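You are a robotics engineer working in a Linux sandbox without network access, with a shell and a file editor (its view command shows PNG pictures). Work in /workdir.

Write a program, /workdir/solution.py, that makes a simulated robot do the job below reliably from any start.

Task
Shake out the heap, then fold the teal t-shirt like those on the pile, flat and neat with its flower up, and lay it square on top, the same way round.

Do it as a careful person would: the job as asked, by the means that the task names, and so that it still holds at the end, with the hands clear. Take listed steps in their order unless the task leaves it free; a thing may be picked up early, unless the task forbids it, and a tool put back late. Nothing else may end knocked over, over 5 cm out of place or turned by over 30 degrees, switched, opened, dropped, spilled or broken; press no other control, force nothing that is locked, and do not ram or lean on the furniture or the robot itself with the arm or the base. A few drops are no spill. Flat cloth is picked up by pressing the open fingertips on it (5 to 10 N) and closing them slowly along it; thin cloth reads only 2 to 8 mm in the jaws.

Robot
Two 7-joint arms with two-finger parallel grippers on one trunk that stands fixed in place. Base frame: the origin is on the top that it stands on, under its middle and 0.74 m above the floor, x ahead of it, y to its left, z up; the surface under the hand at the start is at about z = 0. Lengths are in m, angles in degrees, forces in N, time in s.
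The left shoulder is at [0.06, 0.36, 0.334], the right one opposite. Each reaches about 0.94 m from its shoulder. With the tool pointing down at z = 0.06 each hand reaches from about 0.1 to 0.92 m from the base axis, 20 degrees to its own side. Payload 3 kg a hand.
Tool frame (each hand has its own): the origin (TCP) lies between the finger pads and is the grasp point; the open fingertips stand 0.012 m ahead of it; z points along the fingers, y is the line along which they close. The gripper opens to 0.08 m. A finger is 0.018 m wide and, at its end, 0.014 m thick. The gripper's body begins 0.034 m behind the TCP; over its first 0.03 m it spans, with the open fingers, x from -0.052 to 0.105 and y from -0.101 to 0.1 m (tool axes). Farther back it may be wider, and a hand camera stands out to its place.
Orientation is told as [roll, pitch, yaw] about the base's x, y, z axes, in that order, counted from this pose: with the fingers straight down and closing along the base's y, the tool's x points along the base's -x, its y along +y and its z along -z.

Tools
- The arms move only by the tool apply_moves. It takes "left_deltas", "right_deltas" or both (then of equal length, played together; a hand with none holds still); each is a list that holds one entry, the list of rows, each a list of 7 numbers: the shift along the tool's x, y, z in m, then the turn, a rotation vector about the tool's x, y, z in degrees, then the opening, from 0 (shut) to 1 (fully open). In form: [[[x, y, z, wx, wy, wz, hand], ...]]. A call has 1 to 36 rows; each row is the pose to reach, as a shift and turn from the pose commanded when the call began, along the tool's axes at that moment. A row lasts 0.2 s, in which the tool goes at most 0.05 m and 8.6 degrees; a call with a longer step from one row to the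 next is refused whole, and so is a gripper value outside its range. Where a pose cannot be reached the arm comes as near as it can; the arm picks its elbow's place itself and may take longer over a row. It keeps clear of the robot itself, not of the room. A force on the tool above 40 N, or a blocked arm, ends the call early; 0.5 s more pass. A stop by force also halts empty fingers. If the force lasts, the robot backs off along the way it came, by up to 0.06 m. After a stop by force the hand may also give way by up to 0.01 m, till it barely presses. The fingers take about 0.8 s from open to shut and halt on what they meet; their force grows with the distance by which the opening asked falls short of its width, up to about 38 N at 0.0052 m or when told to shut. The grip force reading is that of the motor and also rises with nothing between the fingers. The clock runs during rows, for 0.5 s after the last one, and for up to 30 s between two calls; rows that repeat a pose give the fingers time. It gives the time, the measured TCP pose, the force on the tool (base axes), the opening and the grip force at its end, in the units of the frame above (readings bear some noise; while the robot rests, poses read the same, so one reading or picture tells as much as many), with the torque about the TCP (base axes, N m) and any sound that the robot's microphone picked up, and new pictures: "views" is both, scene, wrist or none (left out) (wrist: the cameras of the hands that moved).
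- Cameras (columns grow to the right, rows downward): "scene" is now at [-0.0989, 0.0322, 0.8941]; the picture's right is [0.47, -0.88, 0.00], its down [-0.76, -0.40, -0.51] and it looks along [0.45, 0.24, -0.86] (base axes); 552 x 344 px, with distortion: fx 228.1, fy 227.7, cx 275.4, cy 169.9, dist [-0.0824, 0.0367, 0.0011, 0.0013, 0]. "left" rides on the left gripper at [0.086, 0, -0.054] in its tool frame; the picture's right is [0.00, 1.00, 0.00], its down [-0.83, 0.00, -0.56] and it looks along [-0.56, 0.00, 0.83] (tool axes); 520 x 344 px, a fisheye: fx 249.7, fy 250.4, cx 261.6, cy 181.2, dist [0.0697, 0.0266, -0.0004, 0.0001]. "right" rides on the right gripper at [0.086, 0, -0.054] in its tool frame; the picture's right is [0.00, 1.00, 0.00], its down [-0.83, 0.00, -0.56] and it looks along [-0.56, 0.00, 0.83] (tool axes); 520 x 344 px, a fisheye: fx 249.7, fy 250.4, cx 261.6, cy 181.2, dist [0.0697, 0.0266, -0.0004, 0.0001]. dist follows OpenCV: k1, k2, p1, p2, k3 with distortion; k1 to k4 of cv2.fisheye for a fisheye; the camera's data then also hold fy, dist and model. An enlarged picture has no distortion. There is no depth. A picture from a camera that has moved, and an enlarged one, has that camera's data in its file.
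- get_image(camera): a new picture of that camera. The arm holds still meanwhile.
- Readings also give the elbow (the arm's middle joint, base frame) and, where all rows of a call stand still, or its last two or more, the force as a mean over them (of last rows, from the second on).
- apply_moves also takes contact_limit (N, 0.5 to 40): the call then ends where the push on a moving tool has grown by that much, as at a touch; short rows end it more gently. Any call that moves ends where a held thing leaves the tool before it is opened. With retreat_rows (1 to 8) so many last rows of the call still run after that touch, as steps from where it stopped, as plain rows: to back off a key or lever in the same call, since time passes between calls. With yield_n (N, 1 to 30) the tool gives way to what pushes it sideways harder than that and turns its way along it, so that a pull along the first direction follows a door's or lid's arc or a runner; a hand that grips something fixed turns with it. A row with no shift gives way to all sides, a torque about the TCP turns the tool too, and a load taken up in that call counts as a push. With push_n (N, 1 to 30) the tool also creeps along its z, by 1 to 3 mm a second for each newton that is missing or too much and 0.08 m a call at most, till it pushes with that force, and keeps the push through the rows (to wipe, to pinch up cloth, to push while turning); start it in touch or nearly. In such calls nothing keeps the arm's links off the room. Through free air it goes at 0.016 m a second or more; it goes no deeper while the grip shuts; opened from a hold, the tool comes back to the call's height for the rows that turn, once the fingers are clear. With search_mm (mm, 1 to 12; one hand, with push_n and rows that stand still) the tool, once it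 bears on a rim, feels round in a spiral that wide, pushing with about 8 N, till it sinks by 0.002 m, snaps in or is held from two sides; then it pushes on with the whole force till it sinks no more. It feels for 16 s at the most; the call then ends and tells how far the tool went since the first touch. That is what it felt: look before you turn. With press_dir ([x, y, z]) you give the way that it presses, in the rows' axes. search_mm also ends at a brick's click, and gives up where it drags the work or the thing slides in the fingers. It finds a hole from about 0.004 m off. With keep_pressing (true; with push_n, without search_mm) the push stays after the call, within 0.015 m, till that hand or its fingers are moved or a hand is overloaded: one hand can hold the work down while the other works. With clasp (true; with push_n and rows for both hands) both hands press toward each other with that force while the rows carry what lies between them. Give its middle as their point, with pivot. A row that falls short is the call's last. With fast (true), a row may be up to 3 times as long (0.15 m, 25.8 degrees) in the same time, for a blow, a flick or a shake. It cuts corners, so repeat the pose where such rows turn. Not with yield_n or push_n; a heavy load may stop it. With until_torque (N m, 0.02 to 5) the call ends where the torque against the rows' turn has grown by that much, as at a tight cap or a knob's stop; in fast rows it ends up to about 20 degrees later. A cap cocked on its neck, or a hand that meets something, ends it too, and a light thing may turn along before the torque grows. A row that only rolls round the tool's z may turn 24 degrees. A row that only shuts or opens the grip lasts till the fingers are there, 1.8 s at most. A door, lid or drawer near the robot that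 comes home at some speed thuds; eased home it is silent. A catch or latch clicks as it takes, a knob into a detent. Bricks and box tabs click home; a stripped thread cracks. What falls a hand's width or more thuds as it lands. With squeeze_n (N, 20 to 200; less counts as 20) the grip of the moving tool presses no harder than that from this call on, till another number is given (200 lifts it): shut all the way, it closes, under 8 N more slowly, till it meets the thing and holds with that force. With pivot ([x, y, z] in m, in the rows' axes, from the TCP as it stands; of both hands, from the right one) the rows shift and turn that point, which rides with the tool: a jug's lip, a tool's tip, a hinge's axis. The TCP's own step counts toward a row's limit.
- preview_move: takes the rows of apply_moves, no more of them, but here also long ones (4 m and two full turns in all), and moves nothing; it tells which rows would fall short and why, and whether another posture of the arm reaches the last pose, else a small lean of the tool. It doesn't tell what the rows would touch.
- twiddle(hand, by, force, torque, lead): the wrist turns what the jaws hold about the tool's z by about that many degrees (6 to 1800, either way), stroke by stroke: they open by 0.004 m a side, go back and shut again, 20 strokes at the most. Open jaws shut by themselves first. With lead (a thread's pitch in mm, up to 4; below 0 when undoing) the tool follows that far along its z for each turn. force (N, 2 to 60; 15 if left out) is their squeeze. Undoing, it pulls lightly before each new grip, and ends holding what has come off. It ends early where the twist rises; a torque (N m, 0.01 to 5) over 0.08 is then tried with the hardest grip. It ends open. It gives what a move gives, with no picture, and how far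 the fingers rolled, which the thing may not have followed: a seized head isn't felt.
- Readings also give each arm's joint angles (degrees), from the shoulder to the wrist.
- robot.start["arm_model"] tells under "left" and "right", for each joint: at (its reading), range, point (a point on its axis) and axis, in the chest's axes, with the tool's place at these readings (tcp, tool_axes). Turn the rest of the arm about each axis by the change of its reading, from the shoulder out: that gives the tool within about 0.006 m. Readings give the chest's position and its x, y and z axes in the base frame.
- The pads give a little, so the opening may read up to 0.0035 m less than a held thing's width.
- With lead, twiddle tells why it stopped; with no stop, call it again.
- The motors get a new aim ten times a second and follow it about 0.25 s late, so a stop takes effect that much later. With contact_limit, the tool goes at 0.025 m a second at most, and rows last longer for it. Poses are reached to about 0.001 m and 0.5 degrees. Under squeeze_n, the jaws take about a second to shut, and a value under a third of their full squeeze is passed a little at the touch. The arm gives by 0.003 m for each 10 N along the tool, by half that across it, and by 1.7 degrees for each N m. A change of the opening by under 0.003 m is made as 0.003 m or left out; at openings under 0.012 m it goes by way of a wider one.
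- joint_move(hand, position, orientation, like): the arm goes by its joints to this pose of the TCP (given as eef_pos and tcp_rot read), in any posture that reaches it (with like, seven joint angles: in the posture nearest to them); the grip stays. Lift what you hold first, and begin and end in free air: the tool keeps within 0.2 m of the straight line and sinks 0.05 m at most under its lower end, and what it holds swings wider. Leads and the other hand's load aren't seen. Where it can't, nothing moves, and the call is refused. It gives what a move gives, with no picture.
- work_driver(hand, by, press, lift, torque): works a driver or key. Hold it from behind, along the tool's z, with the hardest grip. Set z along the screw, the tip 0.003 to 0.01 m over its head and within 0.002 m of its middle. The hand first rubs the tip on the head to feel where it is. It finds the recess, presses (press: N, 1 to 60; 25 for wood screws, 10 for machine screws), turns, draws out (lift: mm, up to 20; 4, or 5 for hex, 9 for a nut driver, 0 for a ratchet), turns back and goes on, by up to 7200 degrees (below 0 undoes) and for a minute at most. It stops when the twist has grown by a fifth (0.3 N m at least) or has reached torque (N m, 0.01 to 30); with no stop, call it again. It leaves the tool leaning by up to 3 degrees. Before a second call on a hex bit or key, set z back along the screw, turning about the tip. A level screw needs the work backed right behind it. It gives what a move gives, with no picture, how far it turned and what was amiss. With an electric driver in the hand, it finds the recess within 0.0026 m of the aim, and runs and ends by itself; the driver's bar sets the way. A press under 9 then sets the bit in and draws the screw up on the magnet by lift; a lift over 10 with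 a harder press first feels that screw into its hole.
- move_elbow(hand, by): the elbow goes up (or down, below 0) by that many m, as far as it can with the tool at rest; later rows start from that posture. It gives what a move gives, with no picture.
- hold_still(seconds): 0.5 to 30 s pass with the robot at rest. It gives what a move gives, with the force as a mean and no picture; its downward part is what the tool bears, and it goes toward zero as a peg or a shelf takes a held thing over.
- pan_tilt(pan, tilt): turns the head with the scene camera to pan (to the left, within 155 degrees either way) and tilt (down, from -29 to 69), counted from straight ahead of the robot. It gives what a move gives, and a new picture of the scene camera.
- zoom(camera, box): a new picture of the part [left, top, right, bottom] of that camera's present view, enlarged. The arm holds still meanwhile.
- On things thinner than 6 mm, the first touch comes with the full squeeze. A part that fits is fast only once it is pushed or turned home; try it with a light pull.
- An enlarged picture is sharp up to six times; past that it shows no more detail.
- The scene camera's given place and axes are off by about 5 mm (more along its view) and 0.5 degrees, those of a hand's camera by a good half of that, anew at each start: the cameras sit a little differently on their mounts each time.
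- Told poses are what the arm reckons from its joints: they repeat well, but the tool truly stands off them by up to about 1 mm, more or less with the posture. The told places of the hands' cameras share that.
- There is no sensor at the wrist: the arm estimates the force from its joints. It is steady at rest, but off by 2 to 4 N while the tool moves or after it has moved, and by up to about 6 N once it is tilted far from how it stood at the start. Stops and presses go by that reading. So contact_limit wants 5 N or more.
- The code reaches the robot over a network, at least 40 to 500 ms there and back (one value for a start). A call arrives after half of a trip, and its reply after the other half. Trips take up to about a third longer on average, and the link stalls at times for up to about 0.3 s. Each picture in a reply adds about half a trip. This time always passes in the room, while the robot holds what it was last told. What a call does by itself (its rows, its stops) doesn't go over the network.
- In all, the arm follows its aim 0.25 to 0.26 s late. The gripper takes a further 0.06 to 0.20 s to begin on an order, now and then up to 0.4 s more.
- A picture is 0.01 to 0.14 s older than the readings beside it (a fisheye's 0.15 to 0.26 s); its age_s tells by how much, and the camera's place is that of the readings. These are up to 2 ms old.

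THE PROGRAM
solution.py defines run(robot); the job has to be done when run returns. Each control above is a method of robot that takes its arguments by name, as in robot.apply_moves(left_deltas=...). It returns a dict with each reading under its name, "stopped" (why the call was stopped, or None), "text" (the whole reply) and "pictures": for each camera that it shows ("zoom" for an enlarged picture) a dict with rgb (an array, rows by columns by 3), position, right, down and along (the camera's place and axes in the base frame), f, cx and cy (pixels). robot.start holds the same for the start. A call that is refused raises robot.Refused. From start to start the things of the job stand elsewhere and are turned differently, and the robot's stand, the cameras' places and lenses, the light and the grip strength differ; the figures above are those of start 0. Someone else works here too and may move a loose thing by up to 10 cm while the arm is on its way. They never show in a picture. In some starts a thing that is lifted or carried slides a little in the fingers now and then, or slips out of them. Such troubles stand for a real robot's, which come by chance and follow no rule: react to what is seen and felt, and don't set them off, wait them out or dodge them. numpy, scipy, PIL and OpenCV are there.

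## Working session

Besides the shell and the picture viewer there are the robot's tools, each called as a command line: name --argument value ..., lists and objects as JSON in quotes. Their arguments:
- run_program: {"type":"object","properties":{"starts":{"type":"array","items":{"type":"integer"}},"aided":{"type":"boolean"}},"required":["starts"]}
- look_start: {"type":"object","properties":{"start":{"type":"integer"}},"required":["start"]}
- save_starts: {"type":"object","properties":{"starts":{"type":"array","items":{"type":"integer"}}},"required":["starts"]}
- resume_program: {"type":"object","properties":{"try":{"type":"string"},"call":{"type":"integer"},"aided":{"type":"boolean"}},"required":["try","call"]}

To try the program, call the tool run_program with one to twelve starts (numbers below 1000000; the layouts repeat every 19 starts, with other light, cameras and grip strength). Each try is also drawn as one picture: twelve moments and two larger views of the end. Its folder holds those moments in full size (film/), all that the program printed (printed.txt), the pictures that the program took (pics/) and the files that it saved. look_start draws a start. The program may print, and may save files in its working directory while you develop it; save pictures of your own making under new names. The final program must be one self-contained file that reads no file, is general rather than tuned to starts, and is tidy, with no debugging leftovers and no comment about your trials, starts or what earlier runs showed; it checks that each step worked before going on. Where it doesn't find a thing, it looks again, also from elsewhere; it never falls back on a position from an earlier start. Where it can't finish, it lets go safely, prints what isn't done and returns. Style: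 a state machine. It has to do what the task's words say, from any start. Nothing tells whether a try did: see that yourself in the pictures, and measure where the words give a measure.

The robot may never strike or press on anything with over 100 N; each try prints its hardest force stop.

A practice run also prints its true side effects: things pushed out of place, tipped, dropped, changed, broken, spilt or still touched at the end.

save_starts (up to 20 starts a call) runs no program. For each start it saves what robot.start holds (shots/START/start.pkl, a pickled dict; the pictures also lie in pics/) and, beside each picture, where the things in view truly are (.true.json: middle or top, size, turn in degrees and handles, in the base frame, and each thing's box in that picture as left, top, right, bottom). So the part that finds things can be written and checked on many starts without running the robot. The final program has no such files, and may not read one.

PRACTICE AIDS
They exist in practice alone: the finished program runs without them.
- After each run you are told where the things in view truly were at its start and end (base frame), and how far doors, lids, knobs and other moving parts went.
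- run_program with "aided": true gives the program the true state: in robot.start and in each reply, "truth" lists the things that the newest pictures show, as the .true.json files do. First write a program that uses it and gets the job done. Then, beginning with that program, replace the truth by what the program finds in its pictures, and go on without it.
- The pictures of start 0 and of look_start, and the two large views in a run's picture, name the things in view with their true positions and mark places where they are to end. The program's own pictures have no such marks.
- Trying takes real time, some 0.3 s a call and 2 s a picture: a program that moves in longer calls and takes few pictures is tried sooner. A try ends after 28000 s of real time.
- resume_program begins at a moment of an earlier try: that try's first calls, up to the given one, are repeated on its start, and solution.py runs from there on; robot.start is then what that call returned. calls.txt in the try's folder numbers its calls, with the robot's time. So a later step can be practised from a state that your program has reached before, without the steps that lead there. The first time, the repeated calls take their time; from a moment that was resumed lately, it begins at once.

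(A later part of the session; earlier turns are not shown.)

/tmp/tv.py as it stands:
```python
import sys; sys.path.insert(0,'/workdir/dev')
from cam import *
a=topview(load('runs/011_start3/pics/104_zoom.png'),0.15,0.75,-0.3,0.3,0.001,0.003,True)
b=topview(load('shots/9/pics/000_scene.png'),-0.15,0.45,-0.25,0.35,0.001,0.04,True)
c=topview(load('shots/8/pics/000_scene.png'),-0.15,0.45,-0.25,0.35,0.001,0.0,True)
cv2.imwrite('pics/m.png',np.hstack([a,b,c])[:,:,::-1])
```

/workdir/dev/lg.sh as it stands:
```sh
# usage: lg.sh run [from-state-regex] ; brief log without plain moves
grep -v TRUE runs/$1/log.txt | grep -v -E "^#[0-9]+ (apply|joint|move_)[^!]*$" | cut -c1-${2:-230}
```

```bash
cd /workdir && for s in 0 10; do echo == $s; sh dev/lg.sh 028_start$s 200; done
```

```text
== 0
STATE survey after call 0 wall 0
   table_edges [0.74, 0.835]
   table_edges [0.74, 0.84]
   as_folded [None, None, 0.0, 0.021]
   as_folded [None, None, 0.0, 0.001]
   as_folded [None, None, 0.0, 0.021]
   as_folded [None, None, 0.0, 0.003]
   as_folded [None, None, 0.0, 0.001]
   as_folded [None, None, 0.0, 0.003]
   as_folded [None, None, 0.0, 0.021]
   as_folded [None, None, 0.0, 0.021]
   as_folded ['Frame([0.053, 0.598] -16deg 0.225x0.185)', [0.118, 0.578], 45.14, 0.038]
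   as_folded ['Frame([0.053, 0.598] -16deg 0.225x0.185)', [0.118, 0.578], 45.14, 0.038]
   as_folded [None, [0.12, 0.579], 42.612, 0.038]
   as_folded ['Frame([0.058, 0.595] -16deg 0.227x0.182)', [0.121, 0.579], 45.146, 0.038]
   as_folded ['Frame([0.058, 0.595] -16deg 0.227x0.182)', [0.121, 0.579], 45.146, 0.038]
   as_folded ['Frame([0.04, 0.596] -16deg 0.244x0.201)', [0.114, 0.577], 54.15, 0.045]
   as_folded ['Frame([0.04, 0.596] -16deg 0.244x0.201)', [0.114, 0.577], 54.15, 0.045]
STATE grab after call 17 wall 33
STATE hang after call 25 wall 96
STATE take_lowest after call 28 wall 170
   lowest_tip [0.452, 0.025, 0.397]
STATE pass_over after call 34 wall 233
STATE take_lowest after call 37 wall 293
   lowest_tip [0.489, -0.057, 0.391]
STATE spread_by_corners after call 43 wall 356
   let_go {'left': [[0.29, 0.22, 0.032], 79.279, [-0.406, 0.016, -0.914]], 'right': [[0.29, -0.22, 0.032], -79.283, [-0.406, -0.016, -0.914]]}
STATE examine after call 49 wall 438
   open_hem [None, None]
STATE spread_by_sleeves after call 52 wall 446
   pinch {'left': [[0.476, 0.081, 0.012], 0.0, [0.0, 0.0, -1.0]], 'right': [[0.282, -0.211, 0.015], 0.0, [-0.5, 0.0, -0.866]]}
   let_go {'left': [[0.26, 0.2, 0.029], -3.247, [-0.472, 0.217, -0.855]], 'right': [[0.26, -0.2, 0.029], 3.217, [-0.472, -0.218, -0.854]]}
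STATE examine after call 60 wall 588
   open_hem [None, None]
STATE spread_by_sleeves after call 63 wall 594
   pinch {'left': [[0.287, 0.112, 0.014], 0.0, [-0.342, 0.0, -0.94]], 'right': [[0.487, -0.122, 0.012], 0.0, [0.0, 0.0, -1.0]]}
   let_go {'left': [[0.26, 0.179, 0.028], -2.824, [-0.425, 0.202, -0.883]], 'right': [[0.26, -0.179, 0.028], 2.87, [-0.425, -0.203, -0.882]]}
STATE examine after call 71 wall 914
   open_hem [None, None]
STATE spread_by_sleeves after call 74 wall 927
   pinch {'left': [[0.498, 0.075, 0.012], 0.0, [0.0, 0.0, -1.0]], 'right': [[0.258, -0.161, 0.015], 0.0, [-0.5, 0.0, -0.866]]}
#78 move_ n=0 t=162.6 w=1157 | r 0.259 -0.161 0.018 F 0.8 -2.0 6.0 w 0.0041 q 24 17 13 158 27 33 12 !! right hand out of reach, approached as far as the arm can: row 1
   let_go {'left': [[0.26, 0.193, 0.029], -3.152, [-0.456, 0.213, -0.864]], 'right': [[0.26, -0.193, 0.029], 2.76, [-0.456, -0.214, -0.864]]}
STATE examine after call 83 wall 1392
   open_hem ['Frame([0.531, -0.017] -176deg 0.318x0.306)', 0.1080000028014183]
STATE spread_by_hem after call 86 wall 1400
   pinch {'left': [[0.498, 0.109, 0.012], 3.781, [0.0, 0.0, -1.0]], 'right': [[0.515, -0.148, 0.012], 3.781, [0.0, 0.0, -1.0]]}
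   flower_shows True
STATE turn_round after call 93 wall 1750
   let_go {'left': [[0.296, 0.15, 0.025], 65.741, [-0.078, -0.341, -0.937]], 'right': [[0.554, 0.15, 0.03], 40.298, [-0.209, 0.29, -0.934]]}
STATE spread_by_hem after call 106 wall 1999
   pinch {'left': [[0.533, 0.15, 0.014], -125.469, [-0.198, -0.279, -0.94]], 'right': [[0.314, 0.152, 0.015], -90.469, [0.005, 0.643, -0.766]]}
   flower_shows False
STATE lay_face_down after call 113 wall 2374
   let_go {'left': [[0.655, 0.109, 0.034], -29.459, [0.55, 0.139, -0.824]], 'right': [[0.655, -0.109, 0.028], -22.91, [0.423, -0.0, -0.906]]}
STATE check_flat after call 119 wall 2531
   as_body Frame([0.699, -0.0] -178deg 0.376x0.293) flower 0.0 area 0.105
STATE spread_by_hem after call 122 wall 2540
   pinch {'left': [[0.658, 0.112, 0.014], -15.0, [0.33, -0.089, -0.94]], 'right': [[0.658, -0.119, 0.014], 0.0, [0.342, 0.0, -0.94]]}
   flower_shows False
STATE lay_face_down after call 129 wall 2833
   let_go {'left': [[0.655, 0.116, 0.025], -15.617, [0.283, -0.146, -0.948]], 'right': [[0.655, -0.116, 0.033], 19.692, [0.55, -0.139, -0.824]]}
STATE check_flat after call 136 wall 2993
   as_body Frame([0.7, 0.004] -176deg 0.372x0.298) flower 0.0 area 0.106
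STATE spread_by_hem after call 139 wall 3000
STATE spread_by_sleeves after call 139 wall 3000
PRINT spread_by_sleeves: there is no room to pinch the sleeves
DEV STOP
PRINT The shirt lies folded on the pile.
== 10
STATE survey after call 0 wall 0
   table_edges [0.76, 0.55]
   table_edges [0.76, 0.54]
   as_folded ['Frame([0.128, 0.186] -20deg 0.210x0.176)', [0.193, 0.171], 50.946, 0.033]
   as_folded [None, None, 0.0, 0.021]
   as_folded ['Frame([0.122, 0.181] -21deg 0.210x0.176)', [0.193, 0.165], 51.466, 0.033]
   as_folded [None, None, 0.0, 0.021]
   as_folded ['Frame([0.128, 0.186] -20deg 0.210x0.176)', [0.193, 0.171], 50.946, 0.033]
   as_folded ['Frame([0.122, 0.181] -21deg 0.210x0.176)', [0.193, 0.165], 51.466, 0.033]
   as_folded [None, None, 0.0, 0.021]
   as_folded [None, None, 0.0, 0.021]
   as_folded ['Frame([0.118, 0.189] -19deg 0.222x0.181)', [0.182, 0.168], 50.035, 0.037]
   as_folded ['Frame([0.118, 0.189] -19deg 0.222x0.181)', [0.182, 0.168], 50.035, 0.037]
   as_folded [None, [0.187, 0.169], 42.758, 0.036]
   as_folded ['Frame([0.127, 0.19] -21deg 0.221x0.178)', [0.186, 0.168], 44.862, 0.036]
   as_folded ['Frame([0.127, 0.19] -21deg 0.221x0.178)', [0.186, 0.168], 44.862, 0.036]
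   as_folded ['Frame([0.11, 0.195] -21deg 0.239x0.199)', [0.178, 0.169], 58.688, 0.043]
   as_folded ['Frame([0.11, 0.195] -21deg 0.239x0.199)', [0.178, 0.169], 58.688, 0.043]
STATE grab after call 16 wall 45
STATE hang after call 25 wall 106
STATE take_lowest after call 28 wall 202
   lowest_tip [0.458, -0.181, 0.426]
STATE pass_over after call 34 wall 315
STATE take_lowest after call 37 wall 406
   lowest_tip [0.451, -0.139, 0.341]
STATE spread_by_corners after call 43 wall 497
   let_go {'left': [[0.29, -0.032, 0.029], 77.606, [-0.288, -0.288, -0.914]], 'right': [[0.29, -0.521, 0.031], -76.73, [-0.353, 0.29, -0.89]]}
STATE examine after call 49 wall 577
   open_hem [None, None]
STATE spread_by_sleeves after call 55 wall 595
   pinch {'left': [[0.295, -0.046, 0.012], 0.0, [0.0, 0.0, -1.0]], 'right': [[0.521, -0.366, 0.012], 0.0, [0.0, 0.0, -1.0]]}
   let_go {'left': [[0.26, -0.032, 0.025], -0.1, [0.0, 0.0, -1.0]], 'right': [[0.26, -0.442, 0.028], -3.543, [-0.63, 0.181, -0.756]]}
STATE examine after call 65 wall 920
   open_hem ['Frame([0.526, -0.247] 180deg 0.305x0.311)', 0.04399999976158142]
STATE spread_by_hem after call 68 wall 934
   pinch {'left': [[0.501, -0.116, 0.012], 2.083, [0.0, 0.0, -1.0]], 'right': [[0.51, -0.378, 0.012], 2.083, [0.0, 0.0, -1.0]]}
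   flower_shows True
STATE turn_round after call 75 wall 1227
   let_go {'left': [[0.299, -0.047, 0.027], 66.926, [-0.0, -0.407, -0.914]], 'right': [[0.561, -0.047, 0.025], 89.548, [0.037, 0.407, -0.913]]}
STATE spread_by_hem after call 88 wall 1494
   pinch {'left': [[0.566, -0.046, 0.014], -88.738, [0.008, -0.342, -0.94]], 'right': [[0.317, -0.051, 0.015], -53.738, [-0.296, 0.403, -0.866]]}
   flower_shows False
STATE lay_face_down after call 95 wall 1775
   let_go {'left': [[0.675, -0.073, 0.028], -2.065, [0.35, -0.193, -0.916]], 'right': [[0.675, -0.322, 0.03], 6.761, [0.419, -0.201, -0.885]]}
STATE check_flat after call 102 wall 1992
   as_body Frame([0.71, -0.183] -175deg 0.392x0.291) flower 0.0 area 0.115
STATE spread_by_hem after call 105 wall 2003
STATE spread_by_sleeves after call 105 wall 2003
PRINT spread_by_sleeves: there is no room to pinch the sleeves
DEV STOP
PRINT The shirt lies folded on the pile.
```

View /workdir/runs/028_start2/film.png

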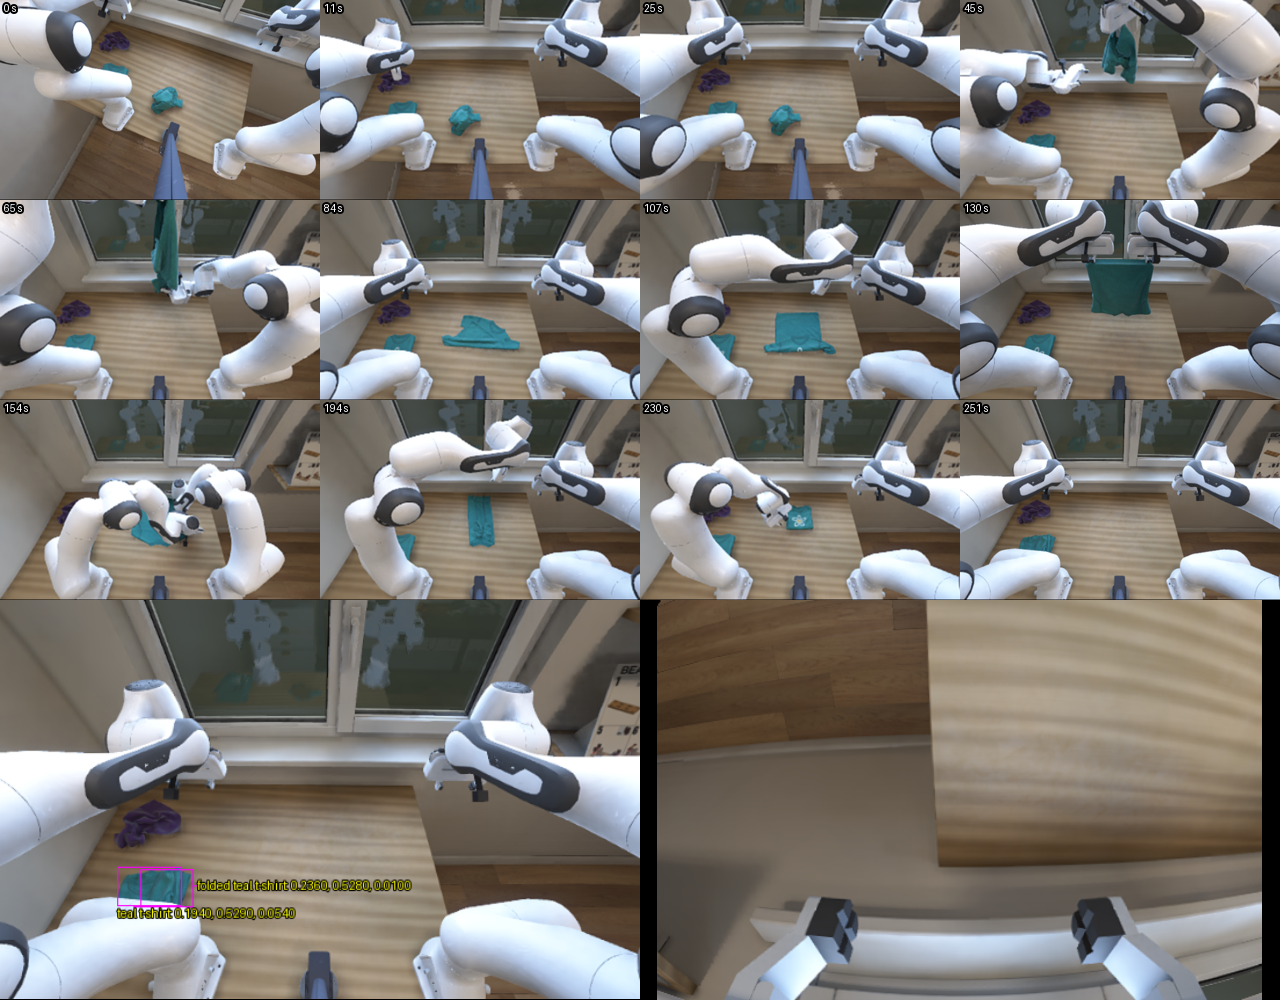

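```bash
cd /workdir && ls runs/028_start0/pics runs/028_start10/pics | grep png | tr '\n' ' '; cat dev/tv.py dev/mont.py; for s in 2 14; do echo == $s; sh dev/lg.sh 028_start$s 200 | grep -v "as_folded \[None, None"; done
```

```text
000_left.png 000_right.png 000_scene.png 005_scene.png 006_scene.png 008_left.png 012_left.png 015_left.png 019_left.png 021_scene.png 023_right.png 027_right.png 034_scene.png 035_zoom.png 036_left.png 037_left.png 038_zoom.png 046_zoom.png 047_right.png 048_right.png 050_zoom.png 063_right.png 078_right.png 092_right.png 107_right.png 116_scene.png 117_zoom.png 130_right.png 139_scene.png 140_zoom.png 149_right.png 157_scene.png 158_zoom.png 168_right.png 170_scene.png 000_left.png 000_right.png 000_scene.png 004_scene.png 005_scene.png 007_right.png 011_left.png 015_left.png 019_right.png 023_scene.png 025_left.png 029_left.png 036_scene.png 037_zoom.png 038_right.png 039_right.png 041_zoom.png 049_zoom.png 050_left.png 052_left.png 053_zoom.png 067_right.png 071_right.png 088_right.png 097_scene.png 098_zoom.png 109_right.png 113_right.png 121_scene.png 122_zoom.png 132_right.png 134_scene.png import sys; sys.path.insert(0,'dev')
from cam import *
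a=[float(x) for x in sys.argv[1].split(',')]; z=a[4] if len(a)>4 else 0.01
ims=[]
for f in sys.argv[2:]:
    im=topview(load(f),*a[:4],0.0008,z,True)[:,:,::-1].astype(np.float32)
    im=np.clip(255*(im/255)**0.8*1.1,0,255).astype(np.uint8).copy()
    cv2.putText(im,f.replace('runs/','').replace('pics/',''),(3,im.shape[0]-6),0,.45,(0,255,255),1); ims.append(im)
n=max(1,min(len(ims),1700//ims[0].shape[1]))
while len(ims)%n: ims.append(ims[0]*0)
cv2.imwrite('pics/m.png',np.vstack([np.hstack(ims[i:i+n]) for i in range(0,len(ims),n)]))
import sys,cv2,numpy as np,glob
def mont(files,out,cols=3,size=(552,344)):
    ims=[]
    for f in files:
        im=cv2.resize(cv2.imread(f),size) if isinstance(f,str) else cv2.resize(f,size)
        if isinstance(f,str): cv2.putText(im,'/'.join(f.split('/')[1:]).replace('pics/',''),(3,14),0,.45,(0,255,255),1)
        ims.append(im)
    while len(ims)%cols: ims.append(ims[0]*0)
    cv2.imwrite(out,np.vstack([np.hstack(ims[i:i+cols]) for i in range(0,len(ims),cols)]))
if __name__=='__main__':
    mont(sys.argv[3:],sys.argv[1],int(sys.argv[2]))
== 2
STATE survey after call 0 wall 0
   table_edges [0.75, 0.85]
   table_edges [0.755, 0.85]
   as_folded ['Frame([0.117, 0.51] 6deg 0.218x0.181)', [0.184, 0.517], 41.798, 0.036]
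   as_folded ['Frame([0.117, 0.51] 6deg 0.218x0.181)', [0.184, 0.517], 41.798, 0.036]
   as_folded ['Frame([0.118, 0.514] 4deg 0.224x0.182)', [0.183, 0.518], 38.528, 0.037]
   as_folded ['Frame([0.118, 0.514] 4deg 0.224x0.182)', [0.183, 0.518], 38.528, 0.037]
   as_folded ['Frame([0.116, 0.507] 7deg 0.224x0.184)', [0.183, 0.517], 43.444, 0.037]
   as_folded ['Frame([0.116, 0.507] 7deg 0.224x0.184)', [0.183, 0.517], 43.444, 0.037]
STATE grab after call 12 wall 25
STATE hang after call 20 wall 87
STATE take_lowest after call 23 wall 171
   lowest_tip [0.452, 0.039, 0.469]
STATE pass_over after call 29 wall 245
STATE take_lowest after call 32 wall 324
   lowest_tip [0.45, -0.014, 0.358]
STATE spread_by_corners after call 38 wall 371
   let_go {'left': [[0.29, 0.236, 0.032], 79.119, [-0.438, 0.016, -0.899]], 'right': [[0.29, -0.236, 0.032], -79.121, [-0.438, -0.016, -0.899]]}
STATE examine after call 44 wall 470
   open_hem [None, None]
STATE spread_by_sleeves after call 47 wall 478
   pinch {'left': [[0.484, 0.101, 0.012], 0.0, [0.0, 0.0, -1.0]], 'right': [[0.282, -0.241, 0.015], 0.0, [-0.5, 0.0, -0.866]]}
   let_go {'left': [[0.26, 0.205, 0.029], -3.54, [-0.482, 0.219, -0.848]], 'right': [[0.26, -0.205, 0.029], 3.089, [-0.482, -0.219, -0.849]]}
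STATE examine after call 55 wall 595
   open_hem ['Frame([0.531, 0.02] -176deg 0.325x0.317)', 0.05400000140070915]
STATE spread_by_hem after call 58 wall 602
   pinch {'left': [[0.508, 0.15, 0.012], 1.822, [0.0, 0.0, -1.0]], 'right': [[0.517, -0.113, 0.012], 1.822, [0.0, 0.0, -1.0]]}
   flower_shows False
STATE lay_face_down after call 65 wall 796
   let_go {'left': [[0.67, 0.132, 0.033], -19.692, [0.55, 0.139, -0.824]], 'right': [[0.67, -0.132, 0.026], -1.225, [0.283, -0.146, -0.948]]}
STATE check_flat after call 70 wall 1039
   as_body Frame([0.69, 0.006] -180deg 0.422x0.314) flower 0.0 area 0.131
STATE fold_side after call 73 wall 1049
   pinch {'left': [[0.378, -0.181, 0.014], -10.423, [0.336, -0.062, -0.94]], 'right': [[0.664, -0.138, 0.014], -10.423, [0.336, -0.062, -0.94]]}
   let_go {'left': [[0.374, -0.025, 0.025], -10.423, [0.336, -0.062, -0.94]], 'right': [[0.661, -0.045, 0.025], -10.423, [0.336, -0.062, -0.94]]}
STATE fold_side after call 85 wall 1246
   pinch {'left': [[0.656, 0.146, 0.013], 1.577, [0.174, 0.005, -0.985]], 'right': [[0.368, 0.19, 0.013], 1.577, [0.174, 0.005, -0.985]]}
   let_go {'left': [[0.659, 0.056, 0.025], 1.577, [0.174, 0.005, -0.985]], 'right': [[0.373, 0.005, 0.025], 1.577, [0.174, 0.005, -0.985]]}
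STATE fold_half after call 95 wall 1479
   pinch {'left': [[0.297, 0.058, 0.018], -103.423, [0.142, 0.232, -0.962]], 'right': [[0.304, -0.092, 0.019], -58.423, [-0.318, 0.635, -0.704]]}
   let_go {'left': [[0.536, 0.064, 0.04], -103.423, [0.142, 0.232, -0.962]], 'right': [[0.54, -0.086, 0.04], -56.801, [-0.125, 0.635, -0.763]]}
STATE check_packet after call 103 wall 1763
   as_folded ['Frame([0.382, 0.003] 2deg 0.213x0.188)', [0.443, 0.007], 39.514, 0.037]
   as_folded ['Frame([0.115, 0.507] 7deg 0.224x0.184)', [0.183, 0.517], 42.645, 0.037]
   as_folded ['Frame([0.115, 0.507] 7deg 0.224x0.184)', [0.183, 0.517], 42.645, 0.037]
STATE tow after call 109 wall 1779
   pinch {'left': [[0.397, 0.077, 0.02], 47.133, [-0.252, -0.448, -0.858]]}
   let_go {'left': [[0.114, 0.594, 0.074], 52.102, [-0.212, -0.469, -0.858]]}
STATE check_stack after call 116 wall 2267
PRINT check_stack: the packet did not keep its shape
DEV STOP
PRINT The shirt lies folded on the pile.
== 14
STATE survey after call 0 wall 0
   table_edges [0.73, 0.555]
   table_edges [0.735, 0.555]
   as_folded ['Frame([0.119, 0.157] -2deg 0.204x0.169)', [0.187, 0.161], 54.443, 0.032]
   as_folded ['Frame([0.125, 0.155] 0deg 0.205x0.171)', [0.198, 0.161], 56.16, 0.032]
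   as_folded ['Frame([0.125, 0.155] 0deg 0.205x0.171)', [0.198, 0.161], 56.16, 0.032]
   as_folded ['Frame([0.119, 0.157] -2deg 0.204x0.169)', [0.187, 0.161], 54.443, 0.032]
   as_folded ['Frame([0.13, 0.145] -1deg 0.217x0.179)', [0.196, 0.145], 44.425, 0.035]
   as_folded ['Frame([0.13, 0.145] -1deg 0.217x0.179)', [0.196, 0.145], 44.425, 0.035]
   as_folded ['Frame([0.131, 0.145] -0deg 0.222x0.177)', [0.195, 0.148], 46.393, 0.036]
   as_folded ['Frame([0.131, 0.145] -0deg 0.222x0.177)', [0.195, 0.148], 46.393, 0.036]
   as_folded ['Frame([0.128, 0.144] -0deg 0.221x0.181)', [0.196, 0.145], 45.955, 0.037]
   as_folded ['Frame([0.128, 0.144] -0deg 0.221x0.181)', [0.196, 0.145], 45.955, 0.037]
STATE grab after call 13 wall 29
STATE hang after call 22 wall 93
STATE take_lowest after call 25 wall 174
   lowest_tip [0.461, -0.128, 0.432]
STATE pass_over after call 31 wall 249
STATE take_lowest after call 34 wall 336
   lowest_tip [0.451, -0.108, 0.34]
STATE spread_by_corners after call 40 wall 384
   let_go {'left': [[0.29, 0.003, 0.029], 77.606, [-0.288, -0.288, -0.914]], 'right': [[0.29, -0.488, 0.033], -75.532, [-0.424, 0.298, -0.855]]}
STATE examine after call 46 wall 481
   open_hem [None, None]
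STATE spread_by_sleeves after call 52 wall 500
   pinch {'left': [[0.291, -0.002, 0.013], 0.0, [-0.174, 0.0, -0.985]], 'right': [[0.535, -0.33, 0.012], 0.0, [0.0, 0.0, -1.0]]}
   let_go {'left': [[0.26, 0.003, 0.025], 0.114, [-0.208, 0.0, -0.978]], 'right': [[0.26, -0.407, 0.03], -5.316, [-0.628, 0.252, -0.737]]}
STATE examine after call 60 wall 632
   open_hem ['Frame([0.529, -0.224] 177deg 0.308x0.312)', 0.10100000351667404]
STATE spread_by_hem after call 64 wall 640
   pinch {'left': [[0.511, -0.096, 0.012], -0.402, [0.0, 0.0, -1.0]], 'right': [[0.509, -0.352, 0.012], -0.402, [0.0, 0.0, -1.0]]}
   flower_shows True
STATE turn_round after call 71 wall 911
#72 apply n=18 t=150.0 w=1039 | l 0.298 -0.212 0.368 F 0.1 -1.4 1.9 w 0.0027 q -31 -50 83 115 56 57 119 | r 0.547 -0.230 0.356 F -6.8 0.1 -1.7 w 0.0038 q 5 -12 7 130 15 56 -84 !! left hand out of reac
#73 apply n=3 t=150.7 w=1052 | l 0.297 -0.213 0.367 F 0.2 -1.3 2.0 w 0.0027 q -31 -50 83 115 56 57 119 | r 0.547 -0.230 0.350 F -5.5 0.0 -2.3 w 0.0038 q 5 -11 7 130 15 55 -86 !! left hand out of reach
#74 apply n=2 t=151.5 w=1064 | l 0.297 -0.213 0.367 F 0.2 -1.4 2.0 w 0.0027 q -31 -50 83 115 56 57 119 | r 0.547 -0.230 0.351 F -5.6 0.1 -2.4 w 0.0038 q 5 -12 7 130 15 55 -86 !! left hand out of reach
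#75 apply n=1 t=152.2 w=1077 | l 0.297 -0.213 0.367 F 0.2 -1.2 1.8 w 0.0027 q -31 -50 83 115 56 57 119 | r 0.547 -0.230 0.351 F -5.5 0.1 -2.4 w 0.0038 q 5 -12 7 130 15 55 -86 !! left hand out of reach
#76 apply n=13 t=153.0 w=1093 | l 0.298 -0.212 0.366 F 0.1 -2.0 2.2 w 0.0027 q -31 -50 83 115 56 57 119 | r 0.547 -0.229 0.343 F -5.0 0.4 -1.5 w 0.0038 q 5 -11 7 131 15 54 -86 !! left hand out of reac
#77 apply n=12 t=153.8 w=1108 | l 0.298 -0.212 0.366 F 0.6 -1.7 2.0 w 0.0027 q -31 -50 83 115 56 57 119 | r 0.547 -0.225 0.327 F -4.2 -0.1 -1.7 w 0.0038 q 5 -10 7 132 15 52 -86 !! left hand out of rea
PRINT turn_round: a hand did not get to its place
STATE recover after call 77 wall 1108
STATE hang after call 79 wall 1173
STATE take_lowest after call 82 wall 1280
   lowest_tip [0.445, -0.063, 0.098]
   lowest_tip [0.462, -0.218, 0.183]
STATE pass_over after call 94 wall 1530
STATE take_lowest after call 97 wall 1706
   lowest_tip [0.383, -0.178, 0.332]
STATE spread_by_corners after call 103 wall 1817
#105 move_ n=0 t=200.2 w=1895 | l 0.498 -0.036 0.449 F -3.1 -0.7 2.7 w 0.0024 q -14 -6 45 114 47 63 92 !! left hand out of reach, approached as far as the arm can: row 1
   let_go {'left': [[0.29, 0.003, 0.025], 29.455, [-0.208, 0.0, -0.978]], 'right': [[0.29, -0.495, 0.032], -75.763, [-0.41, 0.299, -0.862]]}
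STATE examine after call 111 wall 2077
   open_hem [None, None]
STATE spread_by_sleeves after call 117 wall 2095
   pinch {'left': [[0.536, -0.133, 0.012], 0.0, [0.0, 0.0, -1.0]], 'right': [[0.293, -0.463, 0.015], 0.0, [-0.5, 0.0, -0.866]]}
   let_go {'left': [[0.26, 0.003, 0.025], -0.196, [-0.208, 0.0, -0.978]], 'right': [[0.26, -0.407, 0.03], -5.316, [-0.628, 0.252, -0.737]]}
STATE examine after call 125 wall 2540
   open_hem ['Frame([0.533, -0.202] -179deg 0.315x0.312)', 0.11800000071525574]
STATE spread_by_hem after call 128 wall 2547
   pinch {'left': [[0.513, -0.071, 0.012], 0.808, [0.0, 0.0, -1.0]], 'right': [[0.516, -0.331, 0.012], 0.808, [0.0, 0.0, -1.0]]}
   flower_shows True
STATE turn_round after call 135 wall 2759
#136 apply n=18 t=276.8 w=2826 | l 0.297 -0.213 0.368 F -0.1 -1.9 1.0 w 0.0035 q -31 -50 83 114 55 58 118 | r 0.549 -0.230 0.357 F -4.4 0.7 -0.4 w 0.0035 q 2 -7 10 123 11 66 -82 !! left hand out of re
#137 apply n=3 t=277.5 w=2838 | l 0.297 -0.213 0.367 F 0.0 -1.7 1.2 w 0.0035 q -31 -50 83 114 55 58 118 | r 0.549 -0.230 0.351 F -4.0 1.5 -1.9 w 0.0035 q 2 -7 10 123 11 66 -83 !! left hand out of reac
#138 apply n=2 t=278.3 w=2854 | l 0.297 -0.213 0.367 F -0.1 -1.9 1.2 w 0.0035 q -31 -50 83 114 55 58 118 | r 0.549 -0.230 0.351 F -4.1 1.5 -1.9 w 0.0035 q 2 -7 10 123 11 66 -83 !! left hand out of rea
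#139 apply n=1 t=279.0 w=2863 | l 0.297 -0.213 0.367 F 0.2 -1.8 1.1 w 0.0035 q -31 -50 83 114 55 58 118 | r 0.549 -0.230 0.351 F -4.1 1.6 -1.9 w 0.0035 q 2 -7 10 123 11 66 -83 !! left hand out of reac
#140 apply n=13 t=279.8 w=2872 | l 0.297 -0.213 0.367 F 0.3 -1.7 0.8 w 0.0035 q -31 -50 83 114 55 58 118 | r 0.550 -0.229 0.344 F -4.5 0.9 -1.7 w 0.0035 q 2 -6 10 124 11 65 -83 !! left hand out of rea
#141 apply n=12 t=280.6 w=2881 | l 0.297 -0.213 0.367 F 0.5 -1.9 0.9 w 0.0035 q -31 -50 83 114 55 58 118 | r 0.549 -0.226 0.328 F -4.7 0.2 -2.5 w 0.0035 q 2 -6 10 125 11 62 -83 !! left hand out of rea
PRINT turn_round: a hand did not get to its place
DEV STOP
PRINT The shirt lies folded on the pile.
```

```bash
cd /workdir && for s in 7 15; do echo == $s; sh dev/lg.sh 028_start$s 220 | grep -v "as_folded \[None, None"; done
```

```text
== 7
STATE survey after call 0 wall 0
   table_edges [0.75, 0.55]
   table_edges [0.75, 0.55]
   as_folded ['Frame([0.104, 0.115] 18deg 0.215x0.176)', [0.172, 0.142], 39.826, 0.035]
   as_folded ['Frame([0.102, 0.112] 19deg 0.214x0.177)', [0.172, 0.141], 39.268, 0.035]
   as_folded ['Frame([0.104, 0.115] 18deg 0.215x0.176)', [0.172, 0.142], 39.826, 0.035]
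   as_folded ['Frame([0.102, 0.112] 19deg 0.214x0.177)', [0.172, 0.141], 39.268, 0.035]
   as_folded ['Frame([0.109, 0.116] 19deg 0.220x0.181)', [0.171, 0.14], 43.193, 0.037]
   as_folded ['Frame([0.109, 0.116] 19deg 0.220x0.181)', [0.171, 0.14], 43.193, 0.037]
   as_folded ['Frame([0.102, 0.121] 18deg 0.226x0.182)', [0.164, 0.142], 42.969, 0.037]
   as_folded ['Frame([0.102, 0.121] 18deg 0.226x0.182)', [0.164, 0.142], 42.969, 0.037]
   as_folded ['Frame([0.111, 0.117] 19deg 0.215x0.177)', [0.172, 0.14], 41.288, 0.035]
   as_folded ['Frame([0.111, 0.117] 19deg 0.215x0.177)', [0.172, 0.14], 41.288, 0.035]
STATE grab after call 14 wall 32
STATE hang after call 24 wall 95
STATE take_lowest after call 27 wall 238
   lowest_tip [0.421, -0.244, 0.453]
STATE pass_over after call 33 wall 419
STATE take_lowest after call 36 wall 498
   lowest_tip [0.511, -0.12, 0.346]
STATE spread_by_corners after call 42 wall 554
   let_go {'left': [[0.29, -0.017, 0.029], 77.606, [-0.288, -0.288, -0.914]], 'right': [[0.29, -0.501, 0.032], -75.971, [-0.398, 0.299, -0.868]]}
STATE examine after call 50 wall 621
   open_hem [None, None]
STATE spread_by_sleeves after call 56 wall 636
   pinch {'left': [[0.549, -0.145, 0.012], 0.0, [0.0, 0.0, -1.0]], 'right': [[0.298, -0.491, 0.015], 0.0, [-0.5, 0.0, -0.866]]}
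   let_go {'left': [[0.26, -0.017, 0.025], 24.42, [-0.208, 0.0, -0.978]], 'right': [[0.26, -0.427, 0.028], -3.19, [-0.654, 0.155, -0.741]]}
STATE examine after call 64 wall 1060
   open_hem ['Frame([0.543, -0.233] 178deg 0.311x0.316)', 0.0820000022649765]
STATE spread_by_hem after call 67 wall 1069
   pinch {'left': [[0.53, -0.103, 0.012], -2.631, [0.0, 0.0, -1.0]], 'right': [[0.518, -0.364, 0.012], -2.631, [0.0, 0.0, -1.0]]}
   flower_shows True
STATE turn_round after call 74 wall 1310
   let_go {'left': [[0.299, -0.032, 0.027], 66.926, [-0.0, -0.407, -0.914]], 'right': [[0.561, -0.032, 0.025], 89.142, [0.07, 0.406, -0.911]]}
STATE spread_by_hem after call 87 wall 1547
   pinch {'left': [[0.567, -0.019, 0.014], -88.03, [0.012, -0.342, -0.94]], 'right': [[0.321, -0.028, 0.015], -53.03, [-0.301, 0.399, -0.866]]}
   flower_shows False
STATE lay_face_down after call 94 wall 1884
   let_go {'left': [[0.665, -0.059, 0.027], -1.616, [0.317, -0.169, -0.933]], 'right': [[0.665, -0.305, 0.034], 29.459, [0.55, -0.139, -0.824]]}
STATE check_flat after call 101 wall 2090
   as_body Frame([0.701, -0.19] -176deg 0.405x0.287) flower 0.0 area 0.118
STATE spread_by_hem after call 104 wall 2099
STATE spread_by_sleeves after call 104 wall 2100
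PRINT spread_by_sleeves: there is no room to pinch the sleeves
STATE recover after call 104 wall 2100
   as_folded ['Frame([0.111, 0.118] 18deg 0.215x0.177)', [0.172, 0.141], 41.25, 0.035]
   as_folded ['Frame([0.111, 0.118] 18deg 0.215x0.177)', [0.172, 0.141], 41.25, 0.035]
STATE grab after call 108 wall 2112
   pinch {'right': [[0.459, -0.208, 0.012], 0.0, [0.0, 0.0, -1.0]]}
STATE hang after call 117 wall 2268
STATE take_lowest after call 120 wall 2402
   lowest_tip [0.467, -0.088, 0.392]
STATE pass_over after call 126 wall 2542
STATE take_lowest after call 129 wall 2681
   lowest_tip [0.47, -0.233, 0.355]
STATE spread_by_corners after call 135 wall 2810
   let_go {'left': [[0.29, -0.016, 0.029], 77.606, [-0.288, -0.288, -0.914]], 'right': [[0.29, -0.49, 0.032], -75.632, [-0.418, 0.298, -0.858]]}
STATE examine after call 141 wall 3029
   open_hem [None, None]
STATE spread_by_sleeves after call 147 wall 3042
   pinch {'left': [[0.493, -0.193, 0.012], 0.0, [0.0, 0.0, -1.0]], 'right': [[0.29, -0.476, 0.015], 0.0, [-0.5, 0.0, -0.866]]}
   let_go {'left': [[0.26, -0.016, 0.025], 24.322, [-0.208, 0.0, -0.978]], 'right': [[0.26, -0.414, 0.03], -5.71, [-0.618, 0.266, -0.74]]}
STATE examine after call 155 wall 3190
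   open_hem ['Frame([0.518, -0.242] 175deg 0.305x0.313)', 0.09300000220537186]
STATE spread_by_hem after call 158 wall 3197
   pinch {'left': [[0.519, -0.11, 0.012], -8.569, [0.0, 0.0, -1.0]], 'right': [[0.48, -0.37, 0.013], -8.569, [-0.172, 0.026, -0.985]]}
   flower_shows False
STATE lay_face_down after call 165 wall 3334
   let_go {'left': [[0.665, -0.049, 0.025], -0.214, [0.445, -0.016, -0.896]], 'right': [[0.665, -0.312, 0.033], 5.533, [0.41, 0.394, -0.823]]}
STATE check_flat after call 170 wall 3401
   as_body Frame([0.693, -0.174] -176deg 0.436x0.314) flower 0.0 area 0.138
STATE fold_side after call 173 wall 3408
   pinch {'left': [[0.384, -0.401, 0.014], -18.052, [0.325, -0.106, -0.94]], 'right': [[0.672, -0.322, 0.014], 5.948, [0.34, 0.035, -0.94]]}
   let_go {'left': [[0.364, -0.208, 0.025], -18.052, [0.325, -0.106, -0.94]], 'right': [[0.661, -0.217, 0.025], 5.948, [0.34, 0.035, -0.94]]}
STATE fold_side after call 184 wall 3506
   pinch {'left': [[0.642, -0.032, 0.013], 5.948, [0.173, 0.018, -0.985]], 'right': [[0.343, -0.006, 0.013], 161.948, [0.165, -0.054, -0.985]]}
   let_go {'left': [[0.653, -0.138, 0.025], 5.948, [0.173, 0.018, -0.985]], 'right': [[0.365, -0.217, 0.025], 161.948, [0.165, -0.054, -0.985]]}
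#191 joint n=0 t=432.9 w=3580 | l 0.645 -0.121 0.139 F 0.4 -1.7 2.1 w 0.0282 q 40 47 1 78 -11 49 52 !! stopped (left hand): the force on the tool passed its limit at 40 N (the readings are from after the stop); the comma
STATE fold_half after call 196 wall 3592
   pinch {'left': [[0.302, -0.149, 0.016], -99.052, [0.086, -0.014, -0.996]], 'right': [[0.307, -0.299, 0.019], -54.052, [-0.232, 0.449, -0.863]]}
   let_go {'left': [[0.521, -0.126, 0.04], -99.589, [0.341, -0.014, -0.94]], 'right': [[0.536, -0.275, 0.04], -52.291, [-0.001, 0.449, -0.893]]}
STATE check_packet after call 204 wall 3735
   as_folded ['Frame([0.375, -0.188] -0deg 0.214x0.180)', [0.434, -0.186], 40.31, 0.034]
   as_folded ['Frame([0.11, 0.118] 18deg 0.214x0.178)', [0.172, 0.14], 41.011, 0.035]
   as_folded ['Frame([0.11, 0.118] 18deg 0.214x0.178)', [0.172, 0.14], 41.011, 0.035]
STATE tow after call 210 wall 3750
   pinch {'left': [[0.393, -0.138, 0.02], -90.295, [0.123, 0.499, -0.858]]}
   let_go {'left': [[0.094, 0.175, 0.089], -74.56, [-0.085, 0.743, -0.664]]}
STATE check_stack after call 217 wall 3874
PRINT check_stack: the packet did not keep its shape
DEV STOP
PRINT The shirt lies folded on the pile.
== 15
STATE survey after call 0 wall 0
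   table_edges [0.645, 0.835]
   table_edges [0.64, 0.845]
   as_folded ['Frame([0.015, 0.631] -33deg 0.220x0.181)', [0.067, 0.595], 45.352, 0.036]
   as_folded ['Frame([0.015, 0.631] -33deg 0.220x0.181)', [0.067, 0.595], 45.352, 0.036]
   as_folded ['Frame([0.013, 0.628] -31deg 0.222x0.181)', [0.067, 0.595], 44.727, 0.037]
   as_folded ['Frame([0.013, 0.628] -31deg 0.222x0.181)', [0.067, 0.595], 44.727, 0.037]
   as_folded ['Frame([0.014, 0.628] -31deg 0.222x0.180)', [0.067, 0.595], 45.254, 0.036]
   as_folded ['Frame([0.014, 0.628] -31deg 0.222x0.180)', [0.067, 0.595], 45.254, 0.036]
   as_folded ['Frame([0.018, 0.631] -31deg 0.219x0.182)', [0.076, 0.593], 44.525, 0.036]
   as_folded ['Frame([0.018, 0.631] -31deg 0.219x0.182)', [0.076, 0.593], 44.525, 0.036]
   as_folded ['Frame([0.019, 0.624] -30deg 0.208x0.172)', [0.075, 0.591], 40.884, 0.033]
   as_folded ['Frame([0.019, 0.624] -30deg 0.208x0.172)', [0.075, 0.591], 40.884, 0.033]
STATE grab after call 28 wall 69
STATE hang after call 36 wall 115
STATE take_lowest after call 39 wall 209
   lowest_tip [0.438, 0.036, 0.456]
STATE pass_over after call 45 wall 292
STATE take_lowest after call 48 wall 374
   lowest_tip [0.374, -0.044, 0.355]
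STATE spread_by_corners after call 54 wall 431
#56 move_ n=0 t=100.5 w=464 | l 0.410 0.198 0.450 F 1.2 -0.7 0.3 w 0.0026 q -3 -33 7 138 44 84 74 !! left hand out of reach, approached as far as the arm can: row 1
   let_go {'left': [[0.25, 0.237, 0.033], 54.729, [-0.386, 0.249, -0.888]], 'right': [[0.25, -0.237, 0.033], -54.729, [-0.386, -0.249, -0.888]]}
STATE examine after call 61 wall 550
   open_hem [None, None]
STATE spread_by_sleeves after call 64 wall 557
   pinch {'left': [[0.252, 0.235, 0.015], -30.0, [-0.433, 0.25, -0.866]], 'right': [[0.361, -0.022, 0.012], 0.0, [0.0, 0.0, -1.0]]}
#68 move_ n=0 t=136.7 w=653 | l 0.254 0.234 0.020 F -0.2 -1.6 7.6 w 0.0075 q 15 14 15 163 -6 33 6 !! left hand out of reach, approached as far as the arm can: row 1
#69 move_ n=0 t=137.9 w=660 | r 0.360 -0.021 0.015 F -1.1 0.7 6.1 w 0.0040 q 28 27 14 142 -30 13 71 !! right hand out of reach, approached as far as the arm can: row 1
   let_go {'left': [[0.22, 0.164, 0.026], -31.113, [-0.233, 0.286, -0.93]], 'right': [[0.22, -0.164, 0.03], 4.01, [-0.427, -0.279, -0.86]]}
STATE examine after call 74 wall 896
   open_hem ['Frame([0.281, -0.192] 72deg 0.399x0.284)', 0.02199999988079071]
STATE spread_by_hem after call 77 wall 906
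   pinch {'left': [[0.188, -0.158, 0.015], 62.182, [-0.3, -0.569, -0.766]], 'right': [[0.377, -0.201, 0.014], 137.182, [-0.251, 0.232, -0.94]]}
   flower_shows False
STATE lay_face_down after call 84 wall 1357
PRINT lay_face_down: there is no room to lay the shirt out
STATE recover after call 84 wall 1358
STATE hang after call 86 wall 1435
STATE take_lowest after call 89 wall 1544
   lowest_tip [0.391, -0.067, 0.214]
STATE pass_over after call 95 wall 1687
STATE take_lowest after call 98 wall 1861
   lowest_tip [0.366, 0.055, 0.336]
STATE spread_by_corners after call 104 wall 2036
   let_go {'left': [[0.25, 0.247, 0.032], 79.594, [-0.414, 0.043, -0.909]], 'right': [[0.25, -0.247, 0.032], -79.594, [-0.414, -0.043, -0.909]]}
STATE examine after call 110 wall 2285
   open_hem [None, None]
STATE spread_by_sleeves after call 113 wall 2296
   pinch {'left': [[0.467, 0.052, 0.012], 0.0, [0.0, 0.0, -1.0]], 'right': [[0.241, -0.224, 0.015], 30.0, [-0.433, -0.25, -0.866]]}
   let_go {'left': [[0.22, 0.203, 0.032], -5.353, [-0.518, 0.316, -0.794]], 'right': [[0.22, -0.203, 0.026], 31.832, [-0.334, -0.327, -0.884]]}
STATE examine after call 122 wall 2658
   open_hem ['Frame([0.476, 0.049] -178deg 0.304x0.307)', 0.08100000023841858]
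STATE spread_by_hem after call 125 wall 2669
   pinch {'left': [[0.46, 0.179, 0.013], -0.143, [-0.174, 0.0, -0.985]], 'right': [[0.46, -0.078, 0.012], -0.143, [0.0, 0.0, -1.0]]}
   flower_shows False
STATE lay_face_down after call 132 wall 2852
   let_go {'left': [[0.57, 0.129, 0.029], 2.924, [0.466, 0.2, -0.862]], 'right': [[0.57, -0.129, 0.033], 6.165, [0.456, 0.391, -0.8]]}
STATE check_flat after call 137 wall 2995
   as_body Frame([0.595, 0.004] -179deg 0.426x0.312) flower 0.0 area 0.134
STATE fold_side after call 140 wall 3004
   pinch {'left': [[0.279, -0.198, 0.014], -178.21, [0.342, 0.011, -0.94]], 'right': [[0.552, -0.145, 0.014], -10.21, [0.337, -0.061, -0.94]]}
   let_go {'left': [[0.273, -0.003, 0.025], -178.21, [0.342, 0.011, -0.94]], 'right': [[0.548, -0.031, 0.025], -10.21, [0.337, -0.061, -0.94]]}
STATE fold_side after call 150 wall 3115
   pinch {'left': [[0.542, 0.153, 0.014], 1.79, [0.342, 0.011, -0.94]], 'right': [[0.267, 0.188, 0.013], 13.79, [0.169, 0.041, -0.985]]}
   let_go {'left': [[0.546, 0.033, 0.025], 1.79, [0.342, 0.011, -0.94]], 'right': [[0.274, -0.012, 0.025], 13.79, [0.169, 0.041, -0.985]]}
STATE fold_half after call 160 wall 3231
   pinch {'left': [[0.212, 0.065, 0.018], -103.21, [0.141, 0.233, -0.962]], 'right': [[0.215, -0.085, 0.019], -58.21, [-0.32, 0.633, -0.704]]}
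   let_go {'left': [[0.429, 0.071, 0.04], -103.21, [0.141, 0.233, -0.962]], 'right': [[0.433, -0.078, 0.04], -52.734, [0.075, 0.633, -0.77]]}
STATE check_packet after call 168 wall 3370
   as_folded ['Frame([0.295, -0.014] 6deg 0.194x0.173)', [0.358, -0.009], 37.467, 0.031]
   as_folded ['Frame([0.018, 0.622] -30deg 0.209x0.172)', [0.075, 0.591], 41.078, 0.033]
   as_folded ['Frame([0.018, 0.622] -30deg 0.209x0.172)', [0.075, 0.591], 41.078, 0.033]
STATE tow after call 174 wall 3383
   pinch {'left': [[0.31, 0.009, 0.019], 95.673, [0.108, 0.271, -0.957]]}
#175 apply n=9 t=397.9 w=3387 | l 0.308 0.009 0.098 F 3.1 1.2 -2.1 w 0.0499 q -41 -48 107 141 48 48 119 !! left hand out of reach, approached as far as the arm can: row 9 (row 9: the arm would meet the robot's body; shor
#176 apply n=1 t=398.9 w=3388 | l 0.308 0.009 0.097 F 1.5 0.2 -1.4 w 0.0499 q -41 -48 107 141 48 48 119 !! left hand out of reach, approached as far as the arm can: row 1 (row 1: the arm would meet the robot's body; shor
#177 apply n=3 t=399.9 w=3389 | l 0.308 0.009 0.096 F 1.3 -0.3 -0.7 w 0.0499 q -41 -48 107 141 48 48 119 !! left hand out of reach, approached as far as the arm can: row 1 (row 1: the arm would meet the robot's body; sho
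#178 apply n=2 t=400.9 w=3389 | l 0.308 0.009 0.096 F 1.4 -0.2 -0.8 w 0.0499 q -41 -48 107 141 48 48 119 !! left hand out of reach, approached as far as the arm can: row 1 (row 1: the arm would meet the robot's body; sho
PRINT tow: a hand did not get to its place
DEV STOP
PRINT The shirt lies folded on the pile.
```

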